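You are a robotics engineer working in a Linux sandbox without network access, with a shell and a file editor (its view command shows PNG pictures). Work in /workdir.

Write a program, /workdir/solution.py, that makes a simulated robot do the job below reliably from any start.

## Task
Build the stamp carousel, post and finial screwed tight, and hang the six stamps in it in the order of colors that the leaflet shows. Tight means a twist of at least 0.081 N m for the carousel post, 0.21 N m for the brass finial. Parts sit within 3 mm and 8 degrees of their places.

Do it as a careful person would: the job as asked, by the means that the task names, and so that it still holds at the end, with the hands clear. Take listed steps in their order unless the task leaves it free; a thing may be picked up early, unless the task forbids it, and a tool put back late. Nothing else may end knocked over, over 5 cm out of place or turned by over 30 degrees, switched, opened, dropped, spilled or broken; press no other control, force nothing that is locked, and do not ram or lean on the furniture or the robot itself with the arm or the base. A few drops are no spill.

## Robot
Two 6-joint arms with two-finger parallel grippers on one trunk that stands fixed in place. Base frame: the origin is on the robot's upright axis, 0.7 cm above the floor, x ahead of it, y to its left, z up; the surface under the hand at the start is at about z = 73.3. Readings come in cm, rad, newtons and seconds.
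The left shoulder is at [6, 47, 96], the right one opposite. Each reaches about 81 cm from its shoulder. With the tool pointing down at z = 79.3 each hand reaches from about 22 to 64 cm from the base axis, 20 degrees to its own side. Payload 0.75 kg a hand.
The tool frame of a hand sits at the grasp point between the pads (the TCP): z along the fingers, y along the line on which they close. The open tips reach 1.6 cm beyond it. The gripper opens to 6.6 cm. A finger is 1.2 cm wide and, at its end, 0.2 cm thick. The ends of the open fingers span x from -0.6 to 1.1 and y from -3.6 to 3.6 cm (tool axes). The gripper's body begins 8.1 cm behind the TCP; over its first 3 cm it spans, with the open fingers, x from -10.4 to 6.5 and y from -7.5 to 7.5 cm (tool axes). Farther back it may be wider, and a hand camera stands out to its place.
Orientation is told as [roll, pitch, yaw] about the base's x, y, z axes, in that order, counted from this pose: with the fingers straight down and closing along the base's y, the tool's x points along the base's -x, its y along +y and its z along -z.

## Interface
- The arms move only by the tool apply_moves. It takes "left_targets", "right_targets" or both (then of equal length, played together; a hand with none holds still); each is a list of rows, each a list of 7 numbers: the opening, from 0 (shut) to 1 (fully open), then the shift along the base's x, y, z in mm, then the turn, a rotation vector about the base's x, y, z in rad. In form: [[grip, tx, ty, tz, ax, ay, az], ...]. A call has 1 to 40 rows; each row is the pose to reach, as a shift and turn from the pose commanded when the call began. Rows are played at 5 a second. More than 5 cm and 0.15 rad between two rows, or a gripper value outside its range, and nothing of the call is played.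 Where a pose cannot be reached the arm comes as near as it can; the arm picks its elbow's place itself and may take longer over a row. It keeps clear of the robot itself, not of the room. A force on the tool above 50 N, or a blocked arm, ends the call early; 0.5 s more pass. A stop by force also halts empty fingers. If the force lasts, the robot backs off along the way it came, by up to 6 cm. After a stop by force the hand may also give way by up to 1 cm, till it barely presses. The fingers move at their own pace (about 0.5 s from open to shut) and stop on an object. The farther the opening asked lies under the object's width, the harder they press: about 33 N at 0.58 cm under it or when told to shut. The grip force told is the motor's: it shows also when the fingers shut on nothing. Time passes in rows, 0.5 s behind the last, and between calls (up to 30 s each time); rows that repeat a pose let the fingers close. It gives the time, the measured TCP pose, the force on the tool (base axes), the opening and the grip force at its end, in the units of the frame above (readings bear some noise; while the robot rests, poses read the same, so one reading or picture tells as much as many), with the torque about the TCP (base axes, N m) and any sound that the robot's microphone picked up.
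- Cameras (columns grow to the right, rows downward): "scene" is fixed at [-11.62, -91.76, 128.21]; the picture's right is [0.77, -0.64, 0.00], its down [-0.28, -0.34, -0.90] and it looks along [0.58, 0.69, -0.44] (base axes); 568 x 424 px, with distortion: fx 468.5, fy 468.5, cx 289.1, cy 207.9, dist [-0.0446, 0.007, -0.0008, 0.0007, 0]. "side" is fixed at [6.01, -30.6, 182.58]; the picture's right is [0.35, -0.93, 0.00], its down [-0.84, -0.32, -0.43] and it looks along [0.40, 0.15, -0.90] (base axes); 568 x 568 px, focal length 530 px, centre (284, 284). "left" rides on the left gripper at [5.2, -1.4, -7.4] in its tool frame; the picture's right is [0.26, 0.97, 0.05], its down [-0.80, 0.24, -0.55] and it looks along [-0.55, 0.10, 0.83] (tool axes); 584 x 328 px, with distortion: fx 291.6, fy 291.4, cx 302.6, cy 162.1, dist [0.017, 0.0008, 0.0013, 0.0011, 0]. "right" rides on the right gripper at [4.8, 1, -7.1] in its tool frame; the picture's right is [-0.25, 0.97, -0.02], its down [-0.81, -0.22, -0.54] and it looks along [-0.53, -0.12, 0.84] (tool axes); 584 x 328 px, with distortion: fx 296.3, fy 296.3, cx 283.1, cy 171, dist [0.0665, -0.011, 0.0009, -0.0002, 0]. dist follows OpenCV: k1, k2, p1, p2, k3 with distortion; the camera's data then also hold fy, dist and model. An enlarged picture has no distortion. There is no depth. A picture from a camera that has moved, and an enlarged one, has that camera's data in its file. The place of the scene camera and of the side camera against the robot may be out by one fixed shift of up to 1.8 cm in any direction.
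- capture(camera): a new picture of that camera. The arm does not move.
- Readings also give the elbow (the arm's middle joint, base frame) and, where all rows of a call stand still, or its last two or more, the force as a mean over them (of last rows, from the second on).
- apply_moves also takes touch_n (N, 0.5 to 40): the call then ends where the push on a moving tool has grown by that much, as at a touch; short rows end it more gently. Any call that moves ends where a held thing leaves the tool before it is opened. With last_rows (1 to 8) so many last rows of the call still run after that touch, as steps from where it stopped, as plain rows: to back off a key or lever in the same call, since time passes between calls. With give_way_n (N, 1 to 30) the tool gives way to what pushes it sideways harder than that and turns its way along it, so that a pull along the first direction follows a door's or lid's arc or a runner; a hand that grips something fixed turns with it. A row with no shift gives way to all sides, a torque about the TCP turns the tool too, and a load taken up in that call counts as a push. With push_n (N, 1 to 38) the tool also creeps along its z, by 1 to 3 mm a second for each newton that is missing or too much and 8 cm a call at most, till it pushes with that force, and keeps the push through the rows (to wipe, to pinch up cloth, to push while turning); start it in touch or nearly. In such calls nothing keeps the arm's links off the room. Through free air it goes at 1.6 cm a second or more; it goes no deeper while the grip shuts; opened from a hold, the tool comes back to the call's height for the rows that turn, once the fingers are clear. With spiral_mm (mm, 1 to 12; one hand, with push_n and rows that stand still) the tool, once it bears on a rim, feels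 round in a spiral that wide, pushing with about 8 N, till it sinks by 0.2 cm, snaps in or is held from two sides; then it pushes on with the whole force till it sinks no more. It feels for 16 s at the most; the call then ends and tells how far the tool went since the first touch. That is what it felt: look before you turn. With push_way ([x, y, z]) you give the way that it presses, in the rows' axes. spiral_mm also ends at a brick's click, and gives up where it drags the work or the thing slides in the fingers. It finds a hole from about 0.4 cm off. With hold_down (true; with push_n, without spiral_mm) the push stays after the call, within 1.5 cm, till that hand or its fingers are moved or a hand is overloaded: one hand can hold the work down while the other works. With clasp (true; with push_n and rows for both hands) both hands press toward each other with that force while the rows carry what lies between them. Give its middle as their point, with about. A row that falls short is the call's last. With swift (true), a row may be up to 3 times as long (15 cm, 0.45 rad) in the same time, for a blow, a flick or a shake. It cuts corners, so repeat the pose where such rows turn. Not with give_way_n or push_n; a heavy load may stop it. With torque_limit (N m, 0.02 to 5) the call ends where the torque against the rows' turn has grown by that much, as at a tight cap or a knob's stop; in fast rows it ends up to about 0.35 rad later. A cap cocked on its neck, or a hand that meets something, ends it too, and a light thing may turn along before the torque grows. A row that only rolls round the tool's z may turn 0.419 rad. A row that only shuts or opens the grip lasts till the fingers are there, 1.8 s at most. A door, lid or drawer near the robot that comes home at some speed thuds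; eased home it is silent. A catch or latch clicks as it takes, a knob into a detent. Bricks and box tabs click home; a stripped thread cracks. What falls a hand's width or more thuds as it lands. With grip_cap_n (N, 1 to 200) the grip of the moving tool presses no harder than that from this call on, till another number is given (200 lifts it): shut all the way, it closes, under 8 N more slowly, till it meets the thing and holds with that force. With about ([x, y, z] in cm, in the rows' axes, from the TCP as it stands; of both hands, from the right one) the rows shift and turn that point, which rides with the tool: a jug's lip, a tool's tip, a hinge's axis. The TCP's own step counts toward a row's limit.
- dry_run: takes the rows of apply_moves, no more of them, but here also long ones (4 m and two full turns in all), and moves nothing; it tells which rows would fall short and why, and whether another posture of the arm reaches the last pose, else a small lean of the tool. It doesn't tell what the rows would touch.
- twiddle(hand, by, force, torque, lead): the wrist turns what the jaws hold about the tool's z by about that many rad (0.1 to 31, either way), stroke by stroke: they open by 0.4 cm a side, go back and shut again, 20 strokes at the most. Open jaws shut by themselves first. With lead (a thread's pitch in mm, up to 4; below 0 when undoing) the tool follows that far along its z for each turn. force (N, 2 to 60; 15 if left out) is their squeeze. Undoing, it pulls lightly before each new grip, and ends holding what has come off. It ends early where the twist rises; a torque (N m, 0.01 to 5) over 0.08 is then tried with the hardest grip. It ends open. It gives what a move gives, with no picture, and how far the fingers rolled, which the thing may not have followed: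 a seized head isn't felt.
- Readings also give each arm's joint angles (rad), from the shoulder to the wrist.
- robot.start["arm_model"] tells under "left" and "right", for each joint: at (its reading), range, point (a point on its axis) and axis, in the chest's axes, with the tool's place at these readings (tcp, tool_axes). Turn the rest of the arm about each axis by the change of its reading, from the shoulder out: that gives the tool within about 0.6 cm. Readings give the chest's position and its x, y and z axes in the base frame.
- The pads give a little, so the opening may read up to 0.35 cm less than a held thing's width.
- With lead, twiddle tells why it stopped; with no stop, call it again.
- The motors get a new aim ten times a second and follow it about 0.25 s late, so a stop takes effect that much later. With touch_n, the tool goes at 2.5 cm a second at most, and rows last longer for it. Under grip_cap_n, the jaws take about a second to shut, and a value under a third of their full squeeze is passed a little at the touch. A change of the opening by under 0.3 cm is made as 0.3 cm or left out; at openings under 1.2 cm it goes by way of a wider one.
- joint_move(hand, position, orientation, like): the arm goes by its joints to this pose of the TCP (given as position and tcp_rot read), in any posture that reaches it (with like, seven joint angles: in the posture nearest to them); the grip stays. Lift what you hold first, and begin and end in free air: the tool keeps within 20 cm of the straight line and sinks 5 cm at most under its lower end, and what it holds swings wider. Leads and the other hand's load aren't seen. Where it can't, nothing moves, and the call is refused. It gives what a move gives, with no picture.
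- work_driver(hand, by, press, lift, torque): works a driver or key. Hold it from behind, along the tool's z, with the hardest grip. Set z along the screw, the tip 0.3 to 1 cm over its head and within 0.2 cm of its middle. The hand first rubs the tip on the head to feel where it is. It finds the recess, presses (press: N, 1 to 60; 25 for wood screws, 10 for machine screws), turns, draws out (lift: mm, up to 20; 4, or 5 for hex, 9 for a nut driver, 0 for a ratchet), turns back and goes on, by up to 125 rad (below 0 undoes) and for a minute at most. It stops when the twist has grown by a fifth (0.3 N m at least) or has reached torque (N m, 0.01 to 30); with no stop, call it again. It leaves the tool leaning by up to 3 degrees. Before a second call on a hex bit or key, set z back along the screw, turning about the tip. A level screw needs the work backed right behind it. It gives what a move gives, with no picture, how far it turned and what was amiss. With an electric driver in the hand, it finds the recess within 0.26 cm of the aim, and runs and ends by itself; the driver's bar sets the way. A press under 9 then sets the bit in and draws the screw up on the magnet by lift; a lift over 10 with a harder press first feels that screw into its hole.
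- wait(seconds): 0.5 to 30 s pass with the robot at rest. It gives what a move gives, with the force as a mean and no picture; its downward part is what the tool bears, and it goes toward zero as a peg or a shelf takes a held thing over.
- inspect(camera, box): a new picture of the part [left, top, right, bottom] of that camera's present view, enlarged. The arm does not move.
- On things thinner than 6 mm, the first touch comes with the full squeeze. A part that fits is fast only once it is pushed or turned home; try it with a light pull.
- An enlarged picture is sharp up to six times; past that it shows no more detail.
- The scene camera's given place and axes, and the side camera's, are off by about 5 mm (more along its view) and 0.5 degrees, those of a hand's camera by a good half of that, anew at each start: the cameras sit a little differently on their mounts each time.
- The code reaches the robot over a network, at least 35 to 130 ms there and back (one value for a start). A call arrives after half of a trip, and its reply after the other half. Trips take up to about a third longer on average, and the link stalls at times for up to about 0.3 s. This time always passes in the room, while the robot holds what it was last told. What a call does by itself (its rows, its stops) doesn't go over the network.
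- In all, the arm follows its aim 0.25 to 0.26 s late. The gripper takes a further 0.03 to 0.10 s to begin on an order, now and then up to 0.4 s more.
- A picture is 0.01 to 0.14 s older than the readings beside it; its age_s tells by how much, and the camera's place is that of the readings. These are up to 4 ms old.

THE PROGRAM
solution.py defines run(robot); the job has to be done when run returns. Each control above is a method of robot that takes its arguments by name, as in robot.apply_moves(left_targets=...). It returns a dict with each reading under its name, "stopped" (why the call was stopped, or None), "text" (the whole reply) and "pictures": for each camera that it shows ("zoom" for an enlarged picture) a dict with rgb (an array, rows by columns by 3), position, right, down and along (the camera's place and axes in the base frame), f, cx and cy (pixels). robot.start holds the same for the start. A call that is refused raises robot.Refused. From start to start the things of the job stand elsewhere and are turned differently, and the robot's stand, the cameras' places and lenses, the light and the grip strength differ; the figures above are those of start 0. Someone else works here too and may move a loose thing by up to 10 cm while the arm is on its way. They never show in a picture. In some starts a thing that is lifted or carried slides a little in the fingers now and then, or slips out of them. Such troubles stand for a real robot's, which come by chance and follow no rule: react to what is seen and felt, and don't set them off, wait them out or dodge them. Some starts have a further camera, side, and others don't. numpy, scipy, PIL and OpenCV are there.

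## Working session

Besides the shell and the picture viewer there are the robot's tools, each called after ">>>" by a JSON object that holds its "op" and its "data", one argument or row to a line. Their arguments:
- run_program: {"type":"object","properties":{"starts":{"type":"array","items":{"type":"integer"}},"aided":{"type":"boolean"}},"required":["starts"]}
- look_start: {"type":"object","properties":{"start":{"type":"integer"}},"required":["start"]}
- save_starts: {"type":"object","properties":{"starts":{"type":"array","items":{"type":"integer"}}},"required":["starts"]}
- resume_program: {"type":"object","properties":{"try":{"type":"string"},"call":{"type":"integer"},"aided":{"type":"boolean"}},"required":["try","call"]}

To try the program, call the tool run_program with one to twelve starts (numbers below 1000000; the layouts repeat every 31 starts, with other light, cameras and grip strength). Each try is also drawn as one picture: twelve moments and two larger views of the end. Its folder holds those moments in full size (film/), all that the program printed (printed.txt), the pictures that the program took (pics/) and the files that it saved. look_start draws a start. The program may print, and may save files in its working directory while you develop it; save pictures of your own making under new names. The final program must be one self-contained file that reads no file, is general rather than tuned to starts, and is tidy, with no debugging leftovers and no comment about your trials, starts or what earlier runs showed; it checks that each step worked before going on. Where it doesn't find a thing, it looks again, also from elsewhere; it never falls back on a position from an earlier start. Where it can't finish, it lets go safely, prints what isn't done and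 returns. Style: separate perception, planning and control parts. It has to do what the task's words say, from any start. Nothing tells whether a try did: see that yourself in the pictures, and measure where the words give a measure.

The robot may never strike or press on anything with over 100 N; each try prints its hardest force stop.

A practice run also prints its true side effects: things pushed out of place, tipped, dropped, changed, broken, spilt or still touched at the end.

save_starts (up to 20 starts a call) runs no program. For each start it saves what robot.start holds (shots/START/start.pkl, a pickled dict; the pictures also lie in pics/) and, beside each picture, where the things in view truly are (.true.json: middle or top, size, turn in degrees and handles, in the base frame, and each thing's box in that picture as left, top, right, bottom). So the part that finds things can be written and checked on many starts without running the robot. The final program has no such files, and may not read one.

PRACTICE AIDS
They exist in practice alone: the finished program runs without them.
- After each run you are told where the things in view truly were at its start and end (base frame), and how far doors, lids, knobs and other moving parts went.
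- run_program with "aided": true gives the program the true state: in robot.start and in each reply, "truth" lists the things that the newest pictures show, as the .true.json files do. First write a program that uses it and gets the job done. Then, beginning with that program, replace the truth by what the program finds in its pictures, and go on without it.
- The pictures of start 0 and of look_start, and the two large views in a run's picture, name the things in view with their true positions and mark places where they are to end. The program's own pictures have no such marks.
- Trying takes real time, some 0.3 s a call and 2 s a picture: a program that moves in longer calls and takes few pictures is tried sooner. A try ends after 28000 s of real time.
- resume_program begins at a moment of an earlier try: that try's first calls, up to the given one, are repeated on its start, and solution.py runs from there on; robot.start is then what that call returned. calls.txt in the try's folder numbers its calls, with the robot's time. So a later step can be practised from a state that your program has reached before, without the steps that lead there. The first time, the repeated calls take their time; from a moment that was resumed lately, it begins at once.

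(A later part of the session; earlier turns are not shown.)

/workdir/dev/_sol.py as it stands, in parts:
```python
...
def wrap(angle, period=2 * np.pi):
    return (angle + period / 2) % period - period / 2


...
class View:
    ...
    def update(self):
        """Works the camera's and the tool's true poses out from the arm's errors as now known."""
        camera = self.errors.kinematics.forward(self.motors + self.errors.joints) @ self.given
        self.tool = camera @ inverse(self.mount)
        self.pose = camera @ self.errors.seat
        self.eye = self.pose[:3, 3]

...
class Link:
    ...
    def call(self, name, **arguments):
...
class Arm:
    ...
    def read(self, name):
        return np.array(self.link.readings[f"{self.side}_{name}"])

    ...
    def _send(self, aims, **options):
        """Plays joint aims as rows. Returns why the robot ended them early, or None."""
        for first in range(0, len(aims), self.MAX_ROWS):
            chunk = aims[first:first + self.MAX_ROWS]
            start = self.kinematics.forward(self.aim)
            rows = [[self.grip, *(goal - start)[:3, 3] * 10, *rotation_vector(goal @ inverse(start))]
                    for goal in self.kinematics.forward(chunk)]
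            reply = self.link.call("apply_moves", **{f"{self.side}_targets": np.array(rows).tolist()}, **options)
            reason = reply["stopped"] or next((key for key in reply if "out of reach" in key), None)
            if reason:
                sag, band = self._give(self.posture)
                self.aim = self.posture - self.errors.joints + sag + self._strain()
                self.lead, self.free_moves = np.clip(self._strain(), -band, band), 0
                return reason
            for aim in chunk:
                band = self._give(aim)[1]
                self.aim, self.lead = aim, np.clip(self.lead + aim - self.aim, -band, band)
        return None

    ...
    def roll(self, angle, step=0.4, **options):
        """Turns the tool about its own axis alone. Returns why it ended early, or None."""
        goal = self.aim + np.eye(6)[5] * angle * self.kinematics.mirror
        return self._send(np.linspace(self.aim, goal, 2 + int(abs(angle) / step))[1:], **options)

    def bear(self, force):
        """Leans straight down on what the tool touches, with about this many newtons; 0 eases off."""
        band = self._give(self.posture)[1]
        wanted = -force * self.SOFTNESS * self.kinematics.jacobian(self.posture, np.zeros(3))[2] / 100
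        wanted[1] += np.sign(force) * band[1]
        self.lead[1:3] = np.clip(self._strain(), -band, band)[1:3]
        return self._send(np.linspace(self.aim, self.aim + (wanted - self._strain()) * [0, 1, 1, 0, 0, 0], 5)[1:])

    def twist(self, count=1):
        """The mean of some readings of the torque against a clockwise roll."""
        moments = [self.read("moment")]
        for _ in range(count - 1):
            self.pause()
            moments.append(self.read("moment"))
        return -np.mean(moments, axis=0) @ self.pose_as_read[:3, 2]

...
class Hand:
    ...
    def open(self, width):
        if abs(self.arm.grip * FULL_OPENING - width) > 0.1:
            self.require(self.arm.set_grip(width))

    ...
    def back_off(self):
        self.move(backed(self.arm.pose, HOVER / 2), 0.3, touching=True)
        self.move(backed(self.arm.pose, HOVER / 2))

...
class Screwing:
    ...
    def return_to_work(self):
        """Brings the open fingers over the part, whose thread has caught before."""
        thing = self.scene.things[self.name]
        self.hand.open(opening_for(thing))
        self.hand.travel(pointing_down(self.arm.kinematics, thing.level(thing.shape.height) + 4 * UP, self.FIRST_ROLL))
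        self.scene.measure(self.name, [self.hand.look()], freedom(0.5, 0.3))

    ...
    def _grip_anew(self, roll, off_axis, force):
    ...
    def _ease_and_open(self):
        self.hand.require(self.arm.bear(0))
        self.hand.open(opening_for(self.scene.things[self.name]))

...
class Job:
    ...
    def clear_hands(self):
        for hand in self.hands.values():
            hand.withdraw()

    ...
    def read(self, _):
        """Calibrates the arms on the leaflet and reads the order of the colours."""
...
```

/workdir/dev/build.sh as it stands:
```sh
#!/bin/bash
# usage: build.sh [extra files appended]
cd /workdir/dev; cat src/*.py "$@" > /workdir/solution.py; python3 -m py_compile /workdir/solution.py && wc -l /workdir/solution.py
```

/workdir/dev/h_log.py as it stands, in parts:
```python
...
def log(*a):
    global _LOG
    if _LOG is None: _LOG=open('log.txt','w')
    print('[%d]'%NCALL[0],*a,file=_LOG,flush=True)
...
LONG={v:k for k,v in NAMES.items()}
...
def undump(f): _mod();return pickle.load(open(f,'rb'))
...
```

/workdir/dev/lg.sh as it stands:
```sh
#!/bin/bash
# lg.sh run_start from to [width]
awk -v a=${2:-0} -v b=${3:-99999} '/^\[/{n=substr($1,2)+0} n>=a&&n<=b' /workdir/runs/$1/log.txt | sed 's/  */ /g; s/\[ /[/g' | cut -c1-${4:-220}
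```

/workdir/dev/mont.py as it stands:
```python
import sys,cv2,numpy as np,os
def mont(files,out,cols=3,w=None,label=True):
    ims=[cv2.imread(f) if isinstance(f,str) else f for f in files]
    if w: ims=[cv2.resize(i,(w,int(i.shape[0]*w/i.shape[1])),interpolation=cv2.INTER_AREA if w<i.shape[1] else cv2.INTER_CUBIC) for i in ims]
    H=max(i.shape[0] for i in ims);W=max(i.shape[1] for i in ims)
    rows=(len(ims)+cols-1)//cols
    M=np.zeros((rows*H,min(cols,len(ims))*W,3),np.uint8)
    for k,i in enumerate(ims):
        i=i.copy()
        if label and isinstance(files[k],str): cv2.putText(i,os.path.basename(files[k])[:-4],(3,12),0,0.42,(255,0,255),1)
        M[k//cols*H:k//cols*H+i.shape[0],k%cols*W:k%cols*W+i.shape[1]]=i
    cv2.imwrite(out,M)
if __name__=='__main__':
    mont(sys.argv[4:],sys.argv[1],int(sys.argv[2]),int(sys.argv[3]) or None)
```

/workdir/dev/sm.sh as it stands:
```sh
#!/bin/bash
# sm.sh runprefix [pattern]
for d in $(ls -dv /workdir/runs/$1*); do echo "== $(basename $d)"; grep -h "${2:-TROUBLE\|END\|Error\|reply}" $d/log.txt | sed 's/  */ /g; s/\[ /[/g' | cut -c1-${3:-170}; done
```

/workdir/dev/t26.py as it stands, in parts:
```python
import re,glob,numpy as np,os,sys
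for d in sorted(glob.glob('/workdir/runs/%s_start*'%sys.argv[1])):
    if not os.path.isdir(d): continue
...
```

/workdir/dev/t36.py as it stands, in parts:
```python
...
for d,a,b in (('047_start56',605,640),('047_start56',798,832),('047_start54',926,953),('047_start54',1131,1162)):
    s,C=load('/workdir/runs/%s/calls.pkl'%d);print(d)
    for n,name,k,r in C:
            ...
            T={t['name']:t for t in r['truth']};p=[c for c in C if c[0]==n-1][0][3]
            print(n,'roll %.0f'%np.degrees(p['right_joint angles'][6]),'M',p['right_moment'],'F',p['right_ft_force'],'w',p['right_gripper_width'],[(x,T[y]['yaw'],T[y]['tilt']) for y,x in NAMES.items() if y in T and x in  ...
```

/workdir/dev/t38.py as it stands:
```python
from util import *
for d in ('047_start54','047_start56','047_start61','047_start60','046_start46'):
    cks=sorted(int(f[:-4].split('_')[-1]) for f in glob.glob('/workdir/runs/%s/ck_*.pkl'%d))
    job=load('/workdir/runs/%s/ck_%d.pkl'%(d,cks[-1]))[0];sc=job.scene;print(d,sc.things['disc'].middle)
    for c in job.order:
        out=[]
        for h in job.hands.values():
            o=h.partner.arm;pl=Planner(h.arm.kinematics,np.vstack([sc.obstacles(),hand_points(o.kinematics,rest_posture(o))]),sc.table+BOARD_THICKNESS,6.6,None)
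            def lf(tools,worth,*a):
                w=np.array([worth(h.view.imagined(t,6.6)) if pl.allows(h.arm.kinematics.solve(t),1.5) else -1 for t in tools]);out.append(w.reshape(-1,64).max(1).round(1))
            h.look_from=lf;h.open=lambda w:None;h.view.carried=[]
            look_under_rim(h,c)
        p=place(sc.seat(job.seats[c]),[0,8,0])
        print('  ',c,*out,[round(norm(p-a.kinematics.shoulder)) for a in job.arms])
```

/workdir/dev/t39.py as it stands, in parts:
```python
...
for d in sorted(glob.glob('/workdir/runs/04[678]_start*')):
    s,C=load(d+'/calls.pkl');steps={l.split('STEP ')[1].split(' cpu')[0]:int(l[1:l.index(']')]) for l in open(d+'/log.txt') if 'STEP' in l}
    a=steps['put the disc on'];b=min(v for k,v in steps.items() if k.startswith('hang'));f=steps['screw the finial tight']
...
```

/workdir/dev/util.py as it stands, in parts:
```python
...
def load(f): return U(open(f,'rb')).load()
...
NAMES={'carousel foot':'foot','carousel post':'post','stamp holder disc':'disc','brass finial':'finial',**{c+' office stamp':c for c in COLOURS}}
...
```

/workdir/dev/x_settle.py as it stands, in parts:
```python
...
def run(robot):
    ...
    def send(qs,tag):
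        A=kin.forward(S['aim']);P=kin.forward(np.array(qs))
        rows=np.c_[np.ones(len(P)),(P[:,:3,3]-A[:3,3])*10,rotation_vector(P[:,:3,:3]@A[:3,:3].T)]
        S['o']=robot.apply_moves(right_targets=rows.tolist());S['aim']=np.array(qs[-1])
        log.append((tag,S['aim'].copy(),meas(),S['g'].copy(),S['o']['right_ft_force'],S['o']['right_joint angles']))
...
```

```bash
cd /workdir/dev && ./sm.sh 048 "TROUBLE\|Error\|heard\|SITS False" 130 | grep -B1 "^\[" | grep -v "^--"; for r in 048_start66 046_start49; do ./lg.sh $r 0 520 260 | grep " turn \|STEP"; done; grep -l "turned back" -r ../runs/*/printed.txt 2>/dev/null | head; ls *.md *.txt
```

```text
== 048_start69
[147] TROUBLE the foot is not where it was seen
== 048_start71
[314] TROUBLE the disc is not where it was seen
== 048_start85
[143] TROUBLE the foot is not where it was seen
[932] SITS False [-0.4 1.5 0. ] [0. 0. 0.] TRUE tan 0.7 rad 1.5 dz -1.4 yaw -1 tilt 0
[1002] TROUBLE the right arm has no good place to look from
[1003] TROUBLE the left arm has no good place to look from
[1050] TROUBLE the right arm has no good place to look from
[1050] TROUBLE the left arm has no good place to look from
== 048_start87
[834] TROUBLE the left arm has no good place to look from
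[856] TROUBLE the left arm has no good place to look from
[1] STEP read the leaflet cpu 0
[68] STEP get the foot into reach cpu 6
[168] STEP screw the post tight cpu 25
[199] turn False moved [-3. 0.8 -2.6] 4 2 1 7 [-3.8 -2.1 6.3] foo[31.4, -5.2, 76.1]/98/0 pos[31.4, -5.2, 83.8]/-39/0
[219] turn False moved [-1.1 1.5 -1. ] 5 8 2 2 [-0.9 -3.6 7.7] foo[31.4, -5.1, 76.1]/98/0 pos[31.4, -5.1, 83.7]/52/0
[231] turn False moved [0.8 -0.5 -0.7] 1 -2 2 10 [-1.1 -3.9 0.9] foo[31.4, -5.2, 76.1]/98/0 pos[31.4, -5.2, 83.6]/142/0
[243] turn False moved [-0.8 0.1 -1. ] 6 3 -3 1 [-7.2 -11.3 3.8] foo[31.4, -5.1, 76.1]/98/0 pos[31.4, -5.1, 83.5]/-127/0
[272] turn False moved [-0.9 -0.1 -0.8] 0 8 8* 2 0 5 3 3 6 12 5* 5 5 6 6 8 6 0 [3.6 2.9 2.9] foo[31.4, -5.1, 76.1]/98/0 pos[31.4, -5.2, 83.4]/-37/0
[296] turn True moved [0.3 0. -0.6] 8 5 11 9* 5 1 3 6 0 4 4 13 11* [3.8 6.5 8.8] foo[31.4, -5.3, 76.1]/96/0 pos[31.3, -5.3, 83.3]/138/0
[319] turn 0.24271511424217168 moved [1.5 2.1 0.6] 8 8 12 10 12 14 28 28* [2.9 3.6 -6.2] foo[31.4, -5.2, 76.1]/96/0 pos[31.4, -5.2, 83.3]/130/0
[331] STEP put the disc on cpu 27
[360] STEP screw the finial tight cpu 27
[385] turn False moved [2.9 -2.5 -0.6] 4 3 1 0 [-1.6 -7.6 7.5] foo[31.5, -5.4, 76.1]/95/0 fin[31.5, -5.3, 90.6]/-117/0
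[399] turn False moved [1.9 -3.2 -0.7] -1 5 -1 1 [5.5 3.4 2.6] foo[31.6, -5.8, 76.1]/92/0 fin[31.5, -5.7, 90.5]/-27/1
[413] turn False moved [1.4 -0.5 -1.3] 4 3 -1 0 [-3. -4.5 8.7] foo[31.6, -5.8, 76.1]/92/0 fin[31.6, -5.8, 90.4]/63/0
[425] turn False moved [-0.3 -1.3 -1.2] 0 4 3 3 [4.2 8.8 11.6] foo[31.4, -5.8, 76.1]/93/0 fin[31.5, -5.8, 90.3]/154/0
[437] turn False moved [0.1 -0.4 -0.7] 5 3 0 3 [3.3 3.6 2.5] foo[31.4, -5.8, 76.1]/93/0 fin[31.4, -5.9, 90.2]/-115/0
[460] turn False moved [0.4 -0.3 -1.1] 3 0 4 6 0 3 3 6 0 6 0 7 3 5 2 -1 [5.7 9.2 9.8] foo[31.4, -5.9, 76.1]/92/0 fin[31.4, -5.9, 90.1]/-25/0
[490] turn False moved [2.1 -1.8 -0.7] 2 6 0 5 0 9 6* 4 9 6* 2 3 5 5 4 4 6 4 [-4.3 -10.7 -0.9] foo[31.4, -6.0, 76.1]/88/0 fin[31.4, -5.9, 90.0]/64/0
[503] turn True moved [0.3 0.8 -0.1] 3 6 11 11* [-6.1 -9.1 4.1] foo[31.4, -6.0, 76.1]/88/0 fin[31.4, -6.0, 90.0]/14/0
[1] STEP read the leaflet cpu 0
[68] STEP get the foot into reach cpu 8
[162] STEP screw the post tight cpu 26
[191] turn False moved [-1.6 -1.3 -3.2] 5 4 -1 2 [-5.3 -5.8 3.9] foo[38.9, -4.1, 76.2]/154/0 pos[38.9, -4.1, 83.5]/-113/0
[206] turn False moved [-0.3 -1.5 -0. ] 0 0 2 5 [6.1 5.4 6.2] foo[38.7, -4.3, 76.2]/153/1 pos[38.7, -4.2, 83.5]/-22/1
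[218] turn False moved [0.9 -0.5 -0.6] 7 -1 7 2 [1.4 0.8 3.8] foo[38.7, -4.3, 76.2]/152/0 pos[38.7, -4.3, 83.3]/67/0
[235] turn False moved [0.3 -0.5 -0.9] 0 1 0 0 [-4.6 -4.9 1.4] foo[38.6, -4.3, 76.2]/154/0 pos[38.6, -4.3, 83.2]/158/0
[247] turn True moved [-0. -0.3 -0.1] 9 10* [-11.7 -15.8 2.7] foo[38.6, -4.3, 76.2]/154/0 pos[38.6, -4.3, 83.2]/141/0
[282] turn 0.04725833362727207 moved [5.6 5.1 4.6] 3 2 0 5 2 4 5 6 11 2 3 4 5 1 4 10 6 7 8 3 2 6 9 3 8 [1.7 0.4 -6.7] foo[38.7, -3.9, 76.2]/153/0 pos[38.7, -3.9, 83.2]/112/0
[307] turn True moved [-1.8 1.4 -0.4] 2 0 0 3 3 4 4 0 0 2 -2 0 0 2 7 8* [-8.6 -9.2 0.3] foo[38.7, -3.8, 76.2]/150/0 pos[38.7, -3.8, 83.1]/-140/0
[326] turn 0.15603226218281385 moved [5.1 6.8 2. ] 9 9 11 11 10 17 17* [-0.9 -0.9 -8.2] foo[38.7, -3.6, 76.2]/150/0 pos[38.7, -3.6, 83.1]/-145/0
[338] STEP put the disc on cpu 28
[368] STEP screw the finial tight cpu 28
[407] turn False moved [1.3 -0.2 -1.5] 3 5 3 4 [6.9 9.1 16.1] foo[38.7, -3.8, 76.2]/150/0 fin[38.7, -3.8, 90.1]/57/0
[419] turn False moved [-2.2 -0.7 -2. ] -2 4 4 5 [-5.7 -5.4 7.8] foo[38.7, -3.8, 76.2]/150/0 fin[38.8, -3.8, 90.1]/56/0
[433] turn False moved [2.6 -1.4 -1.3] 8 4 3 6 [9.7 8.9 11.5] foo[38.7, -3.8, 76.2]/150/0 fin[38.7, -3.8, 90.0]/147/0
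[445] turn False moved [1.6 -3.1 -0.1] 4 2 0 5 [-4.3 -6.8 1.4] foo[38.6, -4.1, 76.2]/145/1 fin[38.6, -3.9, 90.0]/-123/1
[458] turn False moved [2.1 -0.6 -3. ] 7 4 -1 2 [2.6 4.1 4.3] foo[38.7, -4.2, 76.2]/143/0 fin[38.6, -4.2, 89.9]/-34/0
[471] turn False moved [2. -1.3 -1.2] 5 8 1 7 [-6.3 -9.9 4. ] foo[38.7, -4.2, 76.2]/143/0 fin[38.7, -4.2, 89.8]/57/0
[495] turn False moved [1.2 -0.8 -1.6] 3 2 4 2 2 2 3 5 3 6 4 7 4 4 3 6 [-1.1 -3.6 6.7] foo[38.7, -4.2, 76.2]/143/0 fin[38.7, -4.2, 89.7]/147/0
nsteps.txt
resume.txtls: cannot access '*.md': No such file or directory
```

```bash
cd /workdir/dev && cat > t40.py <<'EOF'
from util import *
def seq(d,a,b):
    s,C=load('/workdir/runs/%s/calls.pkl'%d);out=[];T={}
    for n,name,k,r in C:
        T.update({NAMES.get(t['name']):t['yaw'] for t in r.get('truth',[])})
        if a<=n<=b and name=='apply_moves': out.append('%d:%d,%d,%d/%d'%(n,T['foot'],wrap(T['post']-T['foot'],360),wrap(T['finial']-T['post'],360),r['right_moment'][2]*100))
    print(d,' '.join(out))
def changes(d):
    s,C=load('/workdir/runs/%s/calls.pkl'%d);last=None;out=[]
    for n,name,k,r in C:
        T={NAMES.get(t['name']):t['yaw'] for t in r.get('truth',[])}
        if n>480 and 'post' in T and 'foot' in T:
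            x=wrap(T['post']-T['foot'],360)
            if x!=last: out.append('%d:%d(foot %d)'%(n,x,T['foot']))
            last=x
    print(d,*out)
seq('048_start66',280,322);seq('048_start66',495,535);changes('048_start66');seq('046_start49',296,328);seq('046_start49',496,600);changes('048_start65');changes('048_start85');changes('047_start56')
EOF
python3 t40.py
```

```text
048_start66 280:96,-149,24/9 281:96,-166,41/5 282:96,177,58/11 286:96,160,75/6 287:96,143,92/1 288:96,126,109/3 289:96,109,126/7 290:96,92,143/0 291:96,75,160/5 292:96,59,176/4 293:96,42,-167/13 297:96,42,-167/8 298:96,42,-167/-3 299:96,42,-167/0 302:96,42,-167/9 303:96,42,-167/12 304:96,42,-167/0 305:96,42,-167/0 306:96,42,-167/-3 307:96,42,-167/-1 308:96,41,-166/8 309:96,40,-165/8 310:96,39,-164/13 311:96,38,-163/10 312:96,37,-162/13 313:96,35,-160/15 314:96,35,-160/28 318:96,34,-159/19 319:96,34,-159/7 320:96,34,-159/3 321:96,34,-159/1 322:96,34,-159/-4
048_start66 496:88,34,-58/-4 497:88,34,-58/-4 498:88,34,-74/4 499:88,34,-91/7 500:88,34,-108/12 504:88,34,-109/10 505:88,34,-109/3 506:88,34,-109/2 509:88,34,-109/0 510:88,34,-109/0 511:88,34,-109/5 512:88,34,-109/2 513:88,34,-109/1 514:88,34,-109/22 515:88,34,-110/27 516:88,34,-111/26 517:88,34,-112/28 518:88,34,-113/30 519:88,34,-114/33 523:88,34,-115/37 527:88,34,-116/25 528:88,34,-116/5 529:88,34,-116/4 530:88,34,-116/-1 534:88,34,-116/1 535:88,34,-116/-5
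048_start66 481:34(foot 88) 490:35(foot 88) 491:34(foot 88) 704:35(foot 88) 705:38(foot 88) 706:39(foot 88)
046_start49 296:153,-159,148/6 297:153,-175,164/0 298:153,168,-179/1 299:153,151,-162/4 300:153,134,-145/-1 301:153,118,-129/0 302:153,101,-112/1 303:153,84,-95/4 304:150,70,-78/8 308:150,70,-78/7 309:150,70,-78/2 310:150,70,-78/-3 313:150,70,-78/-8 314:150,70,-78/-7 315:150,70,-78/-7 316:150,70,-78/9 317:150,69,-77/8 318:150,68,-76/14 319:150,67,-75/10 320:150,66,-74/13 321:150,65,-73/17 325:150,65,-73/4 326:150,65,-73/0 327:150,65,-73/-1 328:150,65,-73/-4
046_start49 496:143,65,-62/7 497:143,65,-62/3 498:143,65,-62/-4 501:143,65,-62/-2 502:143,65,-62/1 503:143,65,-62/1 504:143,65,-62/-1 505:143,65,-62/-1 506:143,65,-78/4 507:143,65,-95/3 508:143,65,-112/2 509:142,65,-127/0 510:142,65,-145/6 511:142,65,-161/8 512:142,65,-179/4 513:142,65,165/6 514:142,65,148/1 515:142,65,131/9 516:142,65,114/1 517:142,65,97/2 518:142,65,80/1 519:142,65,64/1 520:142,65,47/1 521:142,65,30/2 522:142,65,29/4 523:142,65,29/5 524:142,65,29/2 527:142,65,29/-4 528:142,65,29/0 529:142,65,29/2 530:142,65,29/-2 531:142,65,13/9 535:142,65,-4/8 536:142,65,-21/4 537:142,65,-37/5 538:141,66,-54/8 539:141,66,-71/4 540:141,66,-88/4 541:141,66,-105/5 542:141,66,-122/1 543:141,66,-139/3 544:141,66,-156/1 545:141,66,-173/0 546:141,66,170/1 547:141,66,153/1 548:141,66,137/6 549:141,66,120/3 550:141,66,120/-1 551:141,66,120/7 552:141,66,120/-4 555:141,66,120/-4 556:141,66,120/-1 557:141,66,120/6 558:141,66,119/12 559:141,66,119/7 560:141,65,118/7 561:141,64,118/11 562:141,63,118/8 563:141,62,118/12 564:141,61,118/18 565:141,60,118/10 566:141,59,118/18 567:141,58,118/12 568:141,57,118/17 569:141,57,117/21 570:141,57,116/8 571:141,57,115/21 572:141,57,114/20 573:141,57,113/14 574:141,57,112/22 575:141,57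,111/25 576:141,57,111/20 577:141,57,111/20 578:141,57,111/16 579:141,57,111/11 580:141,57,111/17 581:141,57,111/21 582:141,57,111/24 583:141,57,111/11 584:141,57,111/6 585:141,57,111/-2 588:141,57,111/-4 589:141,57,111/0 590:141,57,111/-3 591:141,57,110/13 595:141,56,111/3 596:141,56,111/2 597:141,56,111/-1 600:141,56,111/-8
048_start65 481:-163(foot 75) 615:-162(foot 75) 620:-163(foot 75) 703:-162(foot 75) 704:-161(foot 75)
048_start85 481:-150(foot -114) 508:-149(foot -121) 557:-150(foot -121) 559:-149(foot -121) 560:-150(foot -120) 661:-149(foot -121) 950:-148(foot -122) 1013:-147(foot -122)
047_start56 481:37(foot -167) 483:36(foot -167) 559:37(foot -168) 707:38(foot 87) 786:40(foot 87) 787:39(foot 87) 811:37(foot 61) 814:36(foot 61) 824:37(foot -24) 854:40(foot -21) 857:41(foot -19) 858:40(foot -18)
```

```bash
cd /workdir/dev && cat > t41.py <<'EOF'
from util import *
part,base=(sys.argv[1],{'finial':'post','post':'foot'}[sys.argv[1]])
for d in sorted(glob.glob('/workdir/runs/%s_start*'%sys.argv[2])):
    s,C=load(d+'/calls.pkl');steps={l.split('STEP ')[1].split(' cpu')[0]:int(l[1:l.index(']')]) for l in open(d+'/log.txt') if 'STEP' in l}
    a=steps['screw the %s tight'%part];b=min(v for k,v in steps.items() if k.startswith('hang'))
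    T={};R=[];ang=0;last=None
    for n,name,k,r in C:
        T.update({NAMES.get(t['name']):t['yaw'] for t in r.get('truth',[])})
        if a<=n<=b and name=='apply_moves' and 'right_targets' in k:
            x=T[part]-T[base];dx=0 if last is None else wrap(x-last,360);last=x;ang+=dx
            R.append((n,ang,dx,r['right_moment'][2],k['right_targets'][-1][6],T['foot']))
    R=np.array(R);R[:,1]-=R[-1,1]
    i=np.nonzero(abs(R[:,1])>200)[0][-1];R=R[i:]
    drag=np.mean(R[(R[:,1]>45)&(R[:,2]<-5),3]);M=R[(R[:,2]<0)&(R[:,1]<45)&(R[:,4]<-0.005)]
    print(d[-11:],'drag %d:'%(drag*100),' '.join('%d/%d'%(m[1],(m[3]-drag)*100) for m in M))
EOF
python3 t41.py finial '04[678]'
```

```text
046_start39 drag 4: 32/-6 15/2 14/5 13/3 12/9 11/8 10/10 9/11 8/15 7/15 6/16 5/20 4/19 3/25 3/25 2/29 1/26 0/31 -1/26
046_start46 drag 4: 33/-2 16/0 2/30 1/29
046_start49 drag 2: 42/3 25/0 24/9 23/4 22/18 21/5 20/18 19/17 18/11 17/19 16/22 15/10 14/10 13/20 12/17 11/15 10/19 9/20 8/20 7/23 6/21 4/22 3/19 2/23 1/22 0/39
046_start50 drag 6: 32/-3 15/0 4/15 2/27 0/33
046_start51 drag 3: 36/-3 19/-7 4/16 3/25 2/26 1/34
046_start52 drag 4: 37/-2 21/0 6/12 4/19 3/22 2/25 1/25 0/34
047_start53 drag 3: 44/0 42/-3 40/-1 39/2 38/-1 37/1 36/3 35/-3 34/-1 33/5 31/-4 29/0 28/6 27/5 11/7 10/12 9/16 8/17 7/16 5/23 4/32 2/33 0/36
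047_start54 drag 5: 40/-2 24/-1 7/6 6/18 5/15 3/25 2/27 1/34
047_start55 drag 7: 32/-1 16/-1 4/10 3/24 2/23 1/29
047_start56 drag 2: 38/3 21/2 5/20 4/30 3/31 2/27 1/35
047_start57 drag 1: 33/-3 17/-6 5/5 1/13
047_start58 drag 4: 31/0 14/3 9/14 8/17 8/13 7/22 6/15 5/28 3/27 2/30 1/28 1/25 0/24
047_start59 drag 4: 29/1 13/3 3/13 2/25 1/29 0/34
047_start60 drag 2: 28/3 12/7 10/9 9/13 8/14 7/15 6/20 5/23 4/24 3/26 2/26 1/27 0/34
047_start61 drag 5: 32/-2 16/3 3/17 1/29 0/21 -1/32
047_start62 drag 5: 29/5 12/4 11/9 9/7 7/10 6/12 5/14 4/22 3/17 2/23 1/29 0/31
047_start63 drag 5: 40/-1 24/3 9/0 2/28 1/30 0/34
047_start64 drag 4: 39/4 22/-2 6/16 3/26 2/29 1/32
048_start65 drag 3: 34/0 17/-1 3/31 1/25 0/37
048_start66 drag 5: 42/-1 25/2 8/6 6/22 5/21 4/24 3/25 2/28 1/32
048_start67 drag 3: 31/0 15/4 1/33
048_start68 drag 3: 30/1 14/0 6/13 4/26 4/25 3/21 3/30 3/24 2/23 2/28 1/27 1/30 0/24 0/26 -1/21 -1/27
048_start69 drag 5: 44/1 43/0 42/-1 41/1 40/2 38/0 37/1 36/7 35/0 34/2 32/-3 30/0 29/0 28/4 27/-1 26/5 25/0 23/1 21/5 20/2 19/0 18/2 4/11 3/22 2/25 1/27 0/25
048_start70 drag 2: 42/5 24/-4 9/1 2/24 1/26 0/35
048_start71 drag 4: 41/0 24/0 7/14 6/18 4/23 2/29 1/28 0/34
048_start72 drag 2: 35/0 19/5 17/11 16/14 15/13 14/20 13/20 12/22 11/19 10/14 10/10 9/14 8/11 7/13 6/20 5/15 3/14 2/19 1/17 0/17 0/25
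048_start73 drag 2: 38/0 25/11 24/15 23/16 22/22 21/14 20/18 19/25 18/29 17/26 16/23 15/25 15/29 14/25 13/31 13/28 12/27 12/30 11/10 11/18 11/24 11/22 10/33 8/17 7/17 6/19 5/19 4/21 3/22 2/22 1/24 0/34
048_start74 drag 2: 41/2 24/-1 8/5 7/14 6/11 5/15 4/19 3/27 2/28 1/32 0/35
048_start85 drag 3: 36/0 19/4 3/23 1/28
048_start87 drag 6: 41/0 24/-6 7/4 6/13 5/18 4/26 3/23 2/27 1/33 0/31
```

```bash
cd /workdir/dev && python3 t41.py post '04[678]'
```

```text
046_start39 drag 4: 32/-1 15/4 0/10 -1/-3 -1/0 -1/-4 -1/23 -1/29 -1/29
046_start46 drag 4: 44/-1 27/-4 10/8 8/9 6/6 5/9 4/7 3/8 2/7 1/5 0/7 -1/20 -1/2
046_start49 drag 1: 28/2 14/6 13/6 12/12 11/8 10/11 9/15 9/2 9/5 8/9 7/6 6/10 5/16 4/8 3/16 2/10 1/15
046_start50 drag 5: 37/0 20/-1 4/8 2/9 1/7 0/10 -1/24 0/16
046_start51 drag 6: 43/0 27/1 10/5 8/3 7/0 6/0 4/3 3/4 2/3 1/3 0/11 0/-2 0/-4 0/13
046_start52 drag 2: 44/1 43/0 42/6 41/1 39/-1 38/0 37/1 36/0 35/0 33/-1 32/-1 31/-1 30/-1 29/0 28/-2 27/-1 26/1 24/2 23/1 22/0 21/1 20/1 19/4 17/2 1/3 0/14 0/14 0/21
047_start53 drag 4: 36/-1 19/0 3/7 2/3 1/10 0/13 0/0 0/4 0/6 0/6
047_start54 drag 3: 41/8 39/3 38/-2 37/0 35/2 34/2 33/0 32/0 31/0 30/3 28/-5 26/-1 25/4 24/0 23/10 21/0 19/6 18/2 17/6 16/4 15/9 14/3 12/4 11/4 0/22
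047_start55 drag 3: 40/1 24/3 7/4 6/2 4/1 3/3 2/1 1/4 0/2 0/3
047_start56 drag 3: 31/1 15/3 0/19 -1/0 -1/-3 -1/5
047_start57 drag 4: 35/-3 18/-2 2/14 1/5 1/-7 1/-5 1/-9 0/1
047_start58 drag 2: 44/2 43/3 42/7 40/4 39/6 38/4 37/5 36/4 35/6 34/2 32/6 31/5 30/4 29/1 13/0 4/7 3/10 1/5 0/5 -1/-2 -1/-3 -1/-1 -1/0 -1/5 -1/4 -1/0 -1/2 -1/22 -1/18 -1/19 -1/20 -1/29 -1/23 -1/31 -1/27
047_start59 drag 5: 28/-2 12/3 0/21 -1/-3 -1/-5 -1/-3 -1/-5 -1/0 -1/12 -1/26
047_start60 drag 2: 36/5 19/3 18/0 17/4 16/1 15/2 14/2 13/8 12/1 11/2 10/4 8/5 7/1 6/6 5/7 4/5 3/5 2/0 0/7 0/1 0/3 0/2
047_start61 drag 2: 36/5 19/2 3/9 1/9 0/10 0/0 0/5 0/1 0/1 0/3
047_start62 drag 4: 44/-2 43/1 27/-9 10/-1 0/9 0/-5 0/-2
047_start63 drag 3: 28/2 12/8 0/20 -1/-1 -1/-2 -1/5
047_start64 drag 0: 38/2 21/13 20/6 19/7 18/9 17/10 16/10 15/8 14/12 13/9 11/5 10/7 9/10 8/11 7/11 6/14 5/15 4/9 2/13 0/13 -1/-1
048_start65 drag 1: 35/2 19/2 2/7 0/22 0/0 0/2
048_start66 drag 4: 41/0 25/0 8/8 7/3 6/3 5/8 4/5 3/8 1/10 0/0 0/-3 0/1 0/4 0/5
048_start67 drag 6: 31/0 14/0 0/11
048_start68 drag 6: 36/0 19/-1 3/4 0/8 0/-3 0/-2 0/26 0/24 0/11 0/21 0/26 0/26 0/24 0/23 0/18 0/23 0/26 0/19 0/27
048_start69 drag 5: 42/-3 25/-4 10/6 8/7 7/0 6/5 5/0 4/2 3/5 2/0 0/3 0/3 0/2 0/3 0/1 0/4 0/0 0/0 -1/11 -1/26 -1/30 -1/23
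048_start70 drag 1: 41/4 24/8 23/-4 22/-4 21/7 19/-3 18/3 17/9 15/9 14/8 13/8 12/11 11/9 10/12 8/-2 6/12 5/9 4/12 3/14 2/0 1/11 0/18 0/1 0/0 0/3 0/2
048_start71 drag 1: 34/0 17/3 1/9 0/4
048_start72 drag 1: 37/6 20/3 5/1 0/6 0/9 0/3 0/2 0/4 0/2 0/4 0/20 2/6 1/8 0/27
048_start73 drag 1: 29/2 12/2 0/13 0/0 0/1 0/1 0/9 0/2 0/0 0/2 0/29 0/11 0/29 0/-8
048_start74 drag 3: 34/3 18/2 1/10 0/17 0/-6 0/-2 0/-4
048_start85 drag 2: 39/0 22/10 21/7 20/5 19/4 17/7 16/4 15/7 14/3 13/6 12/3 11/7 10/4 8/12 7/4 6/7 5/5 4/8 3/12 2/6 0/9 -1/11 -1/0
048_start87 drag 2: 41/0 24/0 7/9 6/8 5/8 4/15 3/-3 3/-5 2/15 1/16 0/17
```

```bash
cd /workdir/dev && f(){ ./lg.sh $1 $2 $3 165 | awk '/fit q/{k=$1 $5; if(s[k]++)next}1' | grep -v "in hand"; echo; }; f 048_start66 694 709; f 048_start65 696 706; f 047_start56 779 788; f 048_start85 946 951;
```

```text
[695] settle True 2 [0.2 -0. 0.5]
[696] move err [-1.8 0.3 -4.2] left p[25.96 -7.73 89.49] lean[10.23 -2.55] F[-6.8 18.9 -2.5] M[-0.29 -0.01 -0.01] w2.32 g33
[698] fit q0.72 s0.2 black p[26.56 -7.95 83.77] lean[0.53 -0.09] yaw112 s0.993 d [-0. -0. 0.1] vsT [2 -2 0] Tyaw 112 tilt 1
[698] fit q0.85 s0.2 disc p[31.51 -6.13 87.31] lean[-0. -0.] yaw82 s0.993 d [0.1 -0.3 -0.3] vsT [1 -1 -1] Tyaw 82 tilt 0
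[703] settle True 5 [0.5 0. 0.3]
[704] move err [0.4 -0.9 0.6] left p[26.17 -7.84 89.23] lean[10.86 -2.85] F[4.5 -17.8 10.4] M[0.34 0.04 0.16] w2.32 g33
[706] move err [-0.8 -1.1 0.6] left p[25.75 -7.71 92.25] lean[10.92 -2.98] F[0.8 1. -7.1] M[-0.4 -0.09 -0.07] w4.00 g0
[707] move err [-0.3 -0.6 -0.7] left p[25.15 -7.61 95.12] lean[10.86 -2.98] F[-0.2 0.1 -8.5] M[-0.36 -0.06 0.01] w4.00 g0
[708] go left [-0.09 -0.39 2.03 0. 1.4 -0. ] [-0.4 0.2 0.8]
[709] go right [1.08 0.32 1.5 -0. 1.32 0.69] [0.8 0.8 -0.8]

[702] settle False 8 [1. -1.2 0.6]
[703] move err [0. -1.3 -0.7] left p[28.34 -8.36 90.13] lean[7.06 -8.92] F[6.3 -18.1 12.5] M[0.5 0.19 0.06] w2.41 g32
[705] move err [1.4 -0.7 -0.2] left p[28.1 -7.95 92.92] lean[7.26 -8.98] F[1.7 0.5 -7.6] M[-0.33 -0.19 -0.06] w4.00 g0
[706] move err [1.3 -1.5 -1.4] left p[27.85 -7.63 95.71] lean[7.28 -8.95] F[1.1 0.8 -6.9] M[-0.31 -0.21 0. ] w4.00 g0

[779] move err [0.5 0.6 1. ] left p[42.98 -2.39 90.12] lean[-0.89 -22.48] F[4.9 -3.9 -3.5] M[0.05 0.15 -0.07] w2.41 g33
[781] fit q0.71 s0.6 white p[42.99 -2.4 83.5 ] lean[-0.13 0.18] yaw-47 s1.016 d [-0.1 0.3 0.4] vsT [3 4 3] Tyaw 133 tilt 0
[781] fit q0.63 s0.5 disc p[39.05 -6.15 86.58] lean[0. -0.] yaw-77 s1.016 d [-0.2 -0.5 -0.5] vsT [4 5 3] Tyaw -17 tilt 0

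[949] settle False 8 [-0.9 -0.1 -0.9]
[949] fit q0.85 s0.2 disc p[47.37 -11.44 86.49] lean[0. 0.] yaw53 s0.997 d [0.6 -1.2 0.7] vsT [4 -4 1] Tyaw -6 tilt 0
[950] shut -0.15 right p[45.18 -6.59 88.85] lean[-3.38 21.21] F[-4.2 -2.8 -0.6] M[0.08 -0.22 -0.09] w2.34 g31
[951] move err [-0.8 -0.6 -4.2] right p[45.1 -6.65 88.93] lean[-3.7 20.95] F[-11. -8.6 -2.3] M[0.26 -0.21 -0.12] w2.34 g30
```

```bash
cd /workdir && grep -rl "turned back" runs/*/*.txt dev/*.py dev/*.txt 2>/dev/null | head; cat runs/048_start66/printed.txt | head -5; tail -3 runs/048_start66/calls.txt | cut -c1-200; ls runs/048_start66/ck*; ls dev/h*.py
```

```text
left: [] worst mm/yaw/tilt [1.4 2.  0. ] order [1 1 1 1 1]
804 1219.7 s apply_moves
805 1220.9 s wait
806 1221.0 s capture
runs/048_start66/ck_1.pkl
runs/048_start66/ck_168.pkl
runs/048_start66/ck_331.pkl
runs/048_start66/ck_360.pkl
runs/048_start66/ck_533.pkl
runs/048_start66/ck_573.pkl
runs/048_start66/ck_609.pkl
runs/048_start66/ck_670.pkl
runs/048_start66/ck_68.pkl
runs/048_start66/ck_712.pkl
runs/048_start66/ck_747.pkl
runs/048_start66/ck_782.pkl
dev/h2.py
dev/h_drop.py
dev/h_dry.py
dev/h_foot.py
dev/h_log.py
dev/h_mess.py
dev/h_one.py
dev/h_wrist.py
dev/h_yaw.py
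```

```bash
cd /workdir/dev && cat > h_back.py <<'EOF'

def run(robot):
    job,T=undump('/workdir/runs/048_start66/ck_533.pkl');TRUTH.update(T);l=job.arms[0].link;l.robot=robot;l.readings=robot.start
    s=job.screwing;h=s.hand;arm=s.arm
    def rel():
        l.call('capture',camera='scene');return wrap(TRUTH[LONG['post']]['yaw']-TRUTH[LONG['foot']]['yaw']-34,360)
    s.return_to_work();s._grip_anew(0.0,0.0,200);arm.bear(10)
    for way,count in eval(open('/workdir/dev/nsteps.txt').read()):
        out=[]
        for i in range(count):
            arm.roll(0.035*way);t=arm.twist(6);out.append('%d/%d'%(rel(),t*100))
            if t>0.28: break
        print(way,*out)
    s._ease_and_open();h.back_off();job.clear_hands();print('end',rel())
EOF
echo "[(-1,17),(1,24)]" > nsteps.txt; ./build.sh h_log.py h2.py h_back.py
```

```text
2709 /workdir/solution.py
```

>>> {"op": "resume_program", "data": {
  "try": "048_start66",
  "call": 533,
  "aided": true
}}

```text
start 66: the program ran to its end; ended at 1019 s after 277 calls; force stops 0; side effects: none; picture: runs/049_start66/film.png
truly, at the start (base frame, cm): carousel foot middle [46.1, -9.4, 76.1], turned 108.0 degrees; stamp holder disc middle [46.1, -43.6, 75.9], turned 42.0 degrees; white office stamp middle [49.8, 17.0, 78.5], turned 34.0 degrees; yellow office stamp middle [30.0, 26.6, 78.5], turned -141.0 degrees; green office stamp middle [42.1, 11.6, 78.5], turned -73.0 degrees; blue office stamp middle [48.5, 26.6, 78.5], turned 177.0 degrees; red office stamp middle [42.7, 19.1, 78.5], turned -30.0 degrees; black office stamp middle [27.9, 19.5, 78.5], turned -1.0 degrees; carousel post middle [32.1, -32.2, 81.5], turned 63.0 degrees; brass finial middle [34.9, -39.9, 76.1], turned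 -29.0 degrees; stamp board middle [39.4, 22.0, 74.8], turned -50.0 degrees; carousel board middle [38.9, -42.8, 75.3], turned -101.0 degrees; carousel leaflet middle [69.4, -7.9, 87.8], turned -89.0 degrees
truly, at the end (base frame, cm): carousel foot middle [31.4, -5.9, 76.1], turned 87.0 degrees; stamp holder disc middle [31.4, -5.9, 88.2], turned 81.0 degrees; white office stamp middle [49.8, 17.0, 78.5], turned 34.0 degrees; yellow office stamp middle [30.0, 26.6, 78.5], turned -141.0 degrees; green office stamp middle [42.1, 11.6, 78.5], turned -73.0 degrees; blue office stamp middle [48.5, 26.6, 78.5], turned 177.0 degrees; red office stamp middle [42.7, 19.1, 78.5], turned -30.0 degrees; black office stamp middle [27.9, 19.5, 78.5], turned -1.0 degrees; carousel post middle [31.4, -5.9, 83.3], turned 122.0 degrees; brass finial middle [31.4, -5.9, 90.0], turned 6.0 degrees; carousel board middle [38.9, -42.8, 75.3], turned -101.0 degrees; stamp board middle [39.4, 22.0, 74.8], turned -50.0 degrees
-1 2/-11 3/-9 5/-10 7/-10 9/-10 11/-13 13/-10 14/-8 16/-13 18/-6 20/-7 22/-8 24/-8 26/-8 29/-6 31/-5 33/-6
1 32/5 29/4 28/2 26/6 24/8 22/6 20/9 18/10 16/10 15/12 13/10 11/11 9/12 8/11 6/12 4/12 2/12 0/15 0/26 0/32
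end 1.0
```

```bash
cd /workdir/dev && echo "[(-1,5)]" > nsteps.txt
```

```text
(no output)
```

>>> {"op": "resume_program", "data": {
  "try": "048_start66",
  "call": 533,
  "aided": true
}}

```text
start 66: the program ran to its end; ended at 808 s after 53 calls; force stops 0; side effects: none; picture: runs/050_start66/film.png
truly, at the start (base frame, cm): carousel foot middle [46.1, -9.4, 76.1], turned 108.0 degrees; stamp holder disc middle [46.1, -43.6, 75.9], turned 42.0 degrees; white office stamp middle [49.8, 17.0, 78.5], turned 34.0 degrees; yellow office stamp middle [30.0, 26.6, 78.5], turned -141.0 degrees; green office stamp middle [42.1, 11.6, 78.5], turned -73.0 degrees; blue office stamp middle [48.5, 26.6, 78.5], turned 177.0 degrees; red office stamp middle [42.7, 19.1, 78.5], turned -30.0 degrees; black office stamp middle [27.9, 19.5, 78.5], turned -1.0 degrees; carousel post middle [32.1, -32.2, 81.5], turned 63.0 degrees; brass finial middle [34.9, -39.9, 76.1], turned -29.0 degrees; stamp board middle [39.4, 22.0, 74.8], turned -50.0 degrees; carousel board middle [38.9, -42.8, 75.3], turned -101.0 degrees; carousel leaflet middle [69.4, -7.9, 87.8], turned -89.0 degrees
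truly, at the end (base frame, cm): carousel foot middle [31.4, -6.0, 76.1], turned 88.0 degrees; stamp holder disc middle [31.4, -6.0, 88.2], turned 91.0 degrees; white office stamp middle [49.8, 17.0, 78.5], turned 34.0 degrees; yellow office stamp middle [30.0, 26.6, 78.5], turned -141.0 degrees; green office stamp middle [42.1, 11.6, 78.5], turned -73.0 degrees; blue office stamp middle [48.5, 26.6, 78.5], turned 177.0 degrees; red office stamp middle [42.7, 19.1, 78.5], turned -30.0 degrees; black office stamp middle [27.9, 19.5, 78.5], turned -1.0 degrees; carousel post middle [31.4, -6.0, 83.3], turned 131.0 degrees; brass finial middle [31.4, -6.0, 90.0], turned 16.0 degrees; carousel board middle [38.9, -42.8, 75.3], turned -101.0 degrees; stamp board middle [39.4, 22.0, 74.8], turned -50.0 degrees
-1 2/-10 3/-8 5/-10 6/-14 9/-9
end 9.0
```

```bash
cd /workdir/dev && echo "[(-1,11)]" > nsteps.txt
```

```text
(no output)
```

>>> {"op": "resume_program", "data": {
  "try": "048_start66",
  "call": 533,
  "aided": true
}}

```text
start 66: the program ran to its end; ended at 848 s after 95 calls; force stops 0; side effects: sc post was turned back after it was tightened; picture: runs/051_start66/film.png
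truly, at the start (base frame, cm): carousel foot middle [46.1, -9.4, 76.1], turned 108.0 degrees; stamp holder disc middle [46.1, -43.6, 75.9], turned 42.0 degrees; white office stamp middle [49.8, 17.0, 78.5], turned 34.0 degrees; yellow office stamp middle [30.0, 26.6, 78.5], turned -141.0 degrees; green office stamp middle [42.1, 11.6, 78.5], turned -73.0 degrees; blue office stamp middle [48.5, 26.6, 78.5], turned 177.0 degrees; red office stamp middle [42.7, 19.1, 78.5], turned -30.0 degrees; black office stamp middle [27.9, 19.5, 78.5], turned -1.0 degrees; carousel post middle [32.1, -32.2, 81.5], turned 63.0 degrees; brass finial middle [34.9, -39.9, 76.1], turned -29.0 degrees; stamp board middle [39.4, 22.0, 74.8], turned -50.0 degrees; carousel board middle [38.9, -42.8, 75.3], turned -101.0 degrees; carousel leaflet middle [69.4, -7.9, 87.8], turned -89.0 degrees
truly, at the end (base frame, cm): carousel foot middle [31.4, -6.0, 76.1], turned 88.0 degrees; stamp holder disc middle [31.4, -6.0, 88.2], turned 102.0 degrees; white office stamp middle [49.8, 17.0, 78.5], turned 34.0 degrees; yellow office stamp middle [30.0, 26.6, 78.5], turned -141.0 degrees; green office stamp middle [42.1, 11.6, 78.5], turned -73.0 degrees; blue office stamp middle [48.5, 26.6, 78.5], turned 177.0 degrees; red office stamp middle [42.7, 19.1, 78.5], turned -30.0 degrees; black office stamp middle [27.9, 19.5, 78.5], turned -1.0 degrees; carousel post middle [31.4, -6.0, 83.3], turned 142.0 degrees; brass finial middle [31.4, -6.0, 90.0], turned 29.0 degrees; carousel board middle [38.9, -42.8, 75.3], turned -101.0 degrees; stamp board middle [39.4, 22.0, 74.8], turned -50.0 degrees
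-1 1/-14 3/-15 5/-13 7/-12 9/-13 10/-12 12/-12 14/-10 16/-12 18/-9 20/-10
end 20.0
```

```bash
cd /workdir/dev && sed -i "s/for d in (.*):$/for d in ('048_start85','048_start87','048_start71'):/" t38.py && OMP_NUM_THREADS=1 python3 t38.py; ./lg.sh 048_start85 0 9999 150 | grep "STEP hang\|HOP\|SITS" | tail -32 | cut -c1-100
```

```text
048_start85 [ 47.47 -11.34  87.31]
   green [-1 -1] [-1.  3.] [82, 66]
   yellow [-1 -1] [4.1 5.4] [86, 54]
   red [-1 -1] [4.  3.4] [78, 44]
   black [-1 -1] [4.4 4.1] [65, 48]
   white [-1.  2.] [-1.   3.7] [60, 61]
   blue [-1 -1] [-1. -1.] [70, 69]
048_start87 [38.91 -9.35 87.08]
   green [-1 -1] [3.4 2. ] [76, 59]
   yellow [-1 -1] [3.5 4. ] [79, 47]
   red [-1 -1] [3.8 4.7] [72, 39]
   black [-1.   3.3] [3.1 3.4] [59, 47]
   white [2.3 3. ] [3.5 2.9] [54, 60]
   blue [-1 -1] [3.4 2.1] [64, 65]
048_start71 [40.44 -8.8  89.34]
   green [-1 -1] [3.3 1.6] [75, 62]
   yellow [-1 -1] [4.5 4.5] [80, 49]
   white [-1 -1] [3.9 4.6] [73, 40]
   black [-1.   3.1] [4.2 3.7] [60, 46]
   red [2.8 3.6] [3.9 3.5] [53, 59]
   blue [-1.   2.5] [-1.  2.] [62, 66]
[216] HOP post right tilt 0 cost 0.7 [47.33 -11.02 76.68] True
[389] HOP disc right tilt 22 cost 1.1 [47.92 -11.22 86.43] True
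[423] HOP finial right tilt 33 cost 7.5 [53.2 -29.4 74.19] False
[447] HOP finial right tilt 0 cost 1.9 [48.16 -11.14 88.81] True
[685] STEP hang the green stamp cpu 51
[685] HOP green left tilt 22 cost 8.8 [50.8 4.2 73.59] False
[711] HOP green right tilt 56 cost 5.0 [52.49 -12.06 82.66] True
[751] SITS True [-0.2 0. -0.2] [0. 0. 0.] TRUE tan -0.5 rad 0.4 dz -1.4 yaw 0 tilt 0
[752] STEP hang the yellow stamp cpu 60
[752] HOP yellow left tilt 22 cost 9.3 [50.8 4.2 73.59] False
[776] HOP yellow right tilt 56 cost 5.2 [49.57 -16.23 82.63] True
[814] SITS True [0.4 -0.3 -0.2] [0. 0. 0.] TRUE tan -0.1 rad -0.3 dz -1.4 yaw 0 tilt 0
[815] STEP hang the red stamp cpu 71
[815] HOP red left tilt 67 cost 5.7 [44.32 -15.68 82.65] True
[848] SITS True [-0.3 -0.3 -0.1] [0. 0. 0.] TRUE tan -0.4 rad -0.2 dz -1.4 yaw 0 tilt 0
[849] STEP hang the black stamp cpu 74
[849] HOP black left tilt 33 cost 2.2 [42.17 -10.92 82.66] True
[885] SITS True [-0.1 1.1 0.1] [0. 0. 0.] TRUE tan 0.5 rad 0.5 dz -1.4 yaw -1 tilt 0
[886] STEP hang the white stamp cpu 76
[886] HOP white left tilt 33 cost 2.2 [45.27 -6.66 82.61] True
[932] SITS False [-0.4 1.5 0. ] [0. 0. 0.] TRUE tan 0.7 rad 1.5 dz -1.4 yaw -1 tilt 0
[963] SITS True [0.7 0.6 -0.1] [0. 0. 2.5] TRUE tan 0.3 rad 1.0 dz -1.4 yaw 3 tilt 0
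[964] STEP hang the blue stamp cpu 78
[964] HOP blue left tilt 45 cost 4.2 [50.2 -7.07 82.51] True
[1031] SITS True [-0.2 -0.2 0. ] [0. 0. -1.] TRUE tan -0.0 rad 0.0 dz -1.4 yaw -2 tilt 0
[1036] SITS True [0.7 0.1 -0.2] [0. 0. -1.] TRUE tan 0.4 rad 0.3 dz -1.4 yaw -1 tilt 0
[1039] SITS True [0.5 -0.1 -0.4] [0. 0. 0.] TRUE tan 0.8 rad 0.1 dz -1.4 yaw -1 tilt 0
[1042] SITS True [-0.3 -0.2 -0.1] [0. 0. 0.] TRUE tan -0.0 rad 0.0 dz -1.4 yaw 0 tilt 0
[1045] SITS True [-0.1 1. 0.1] [0. 0. 0.] TRUE tan 0.4 rad 0.3 dz -1.4 yaw -1 tilt 0
[1049] SITS True [0.2 0.4 0.1] [0. 0. 2.5] TRUE tan 0.8 rad 0.1 dz -1.4 yaw 2 tilt 0
```

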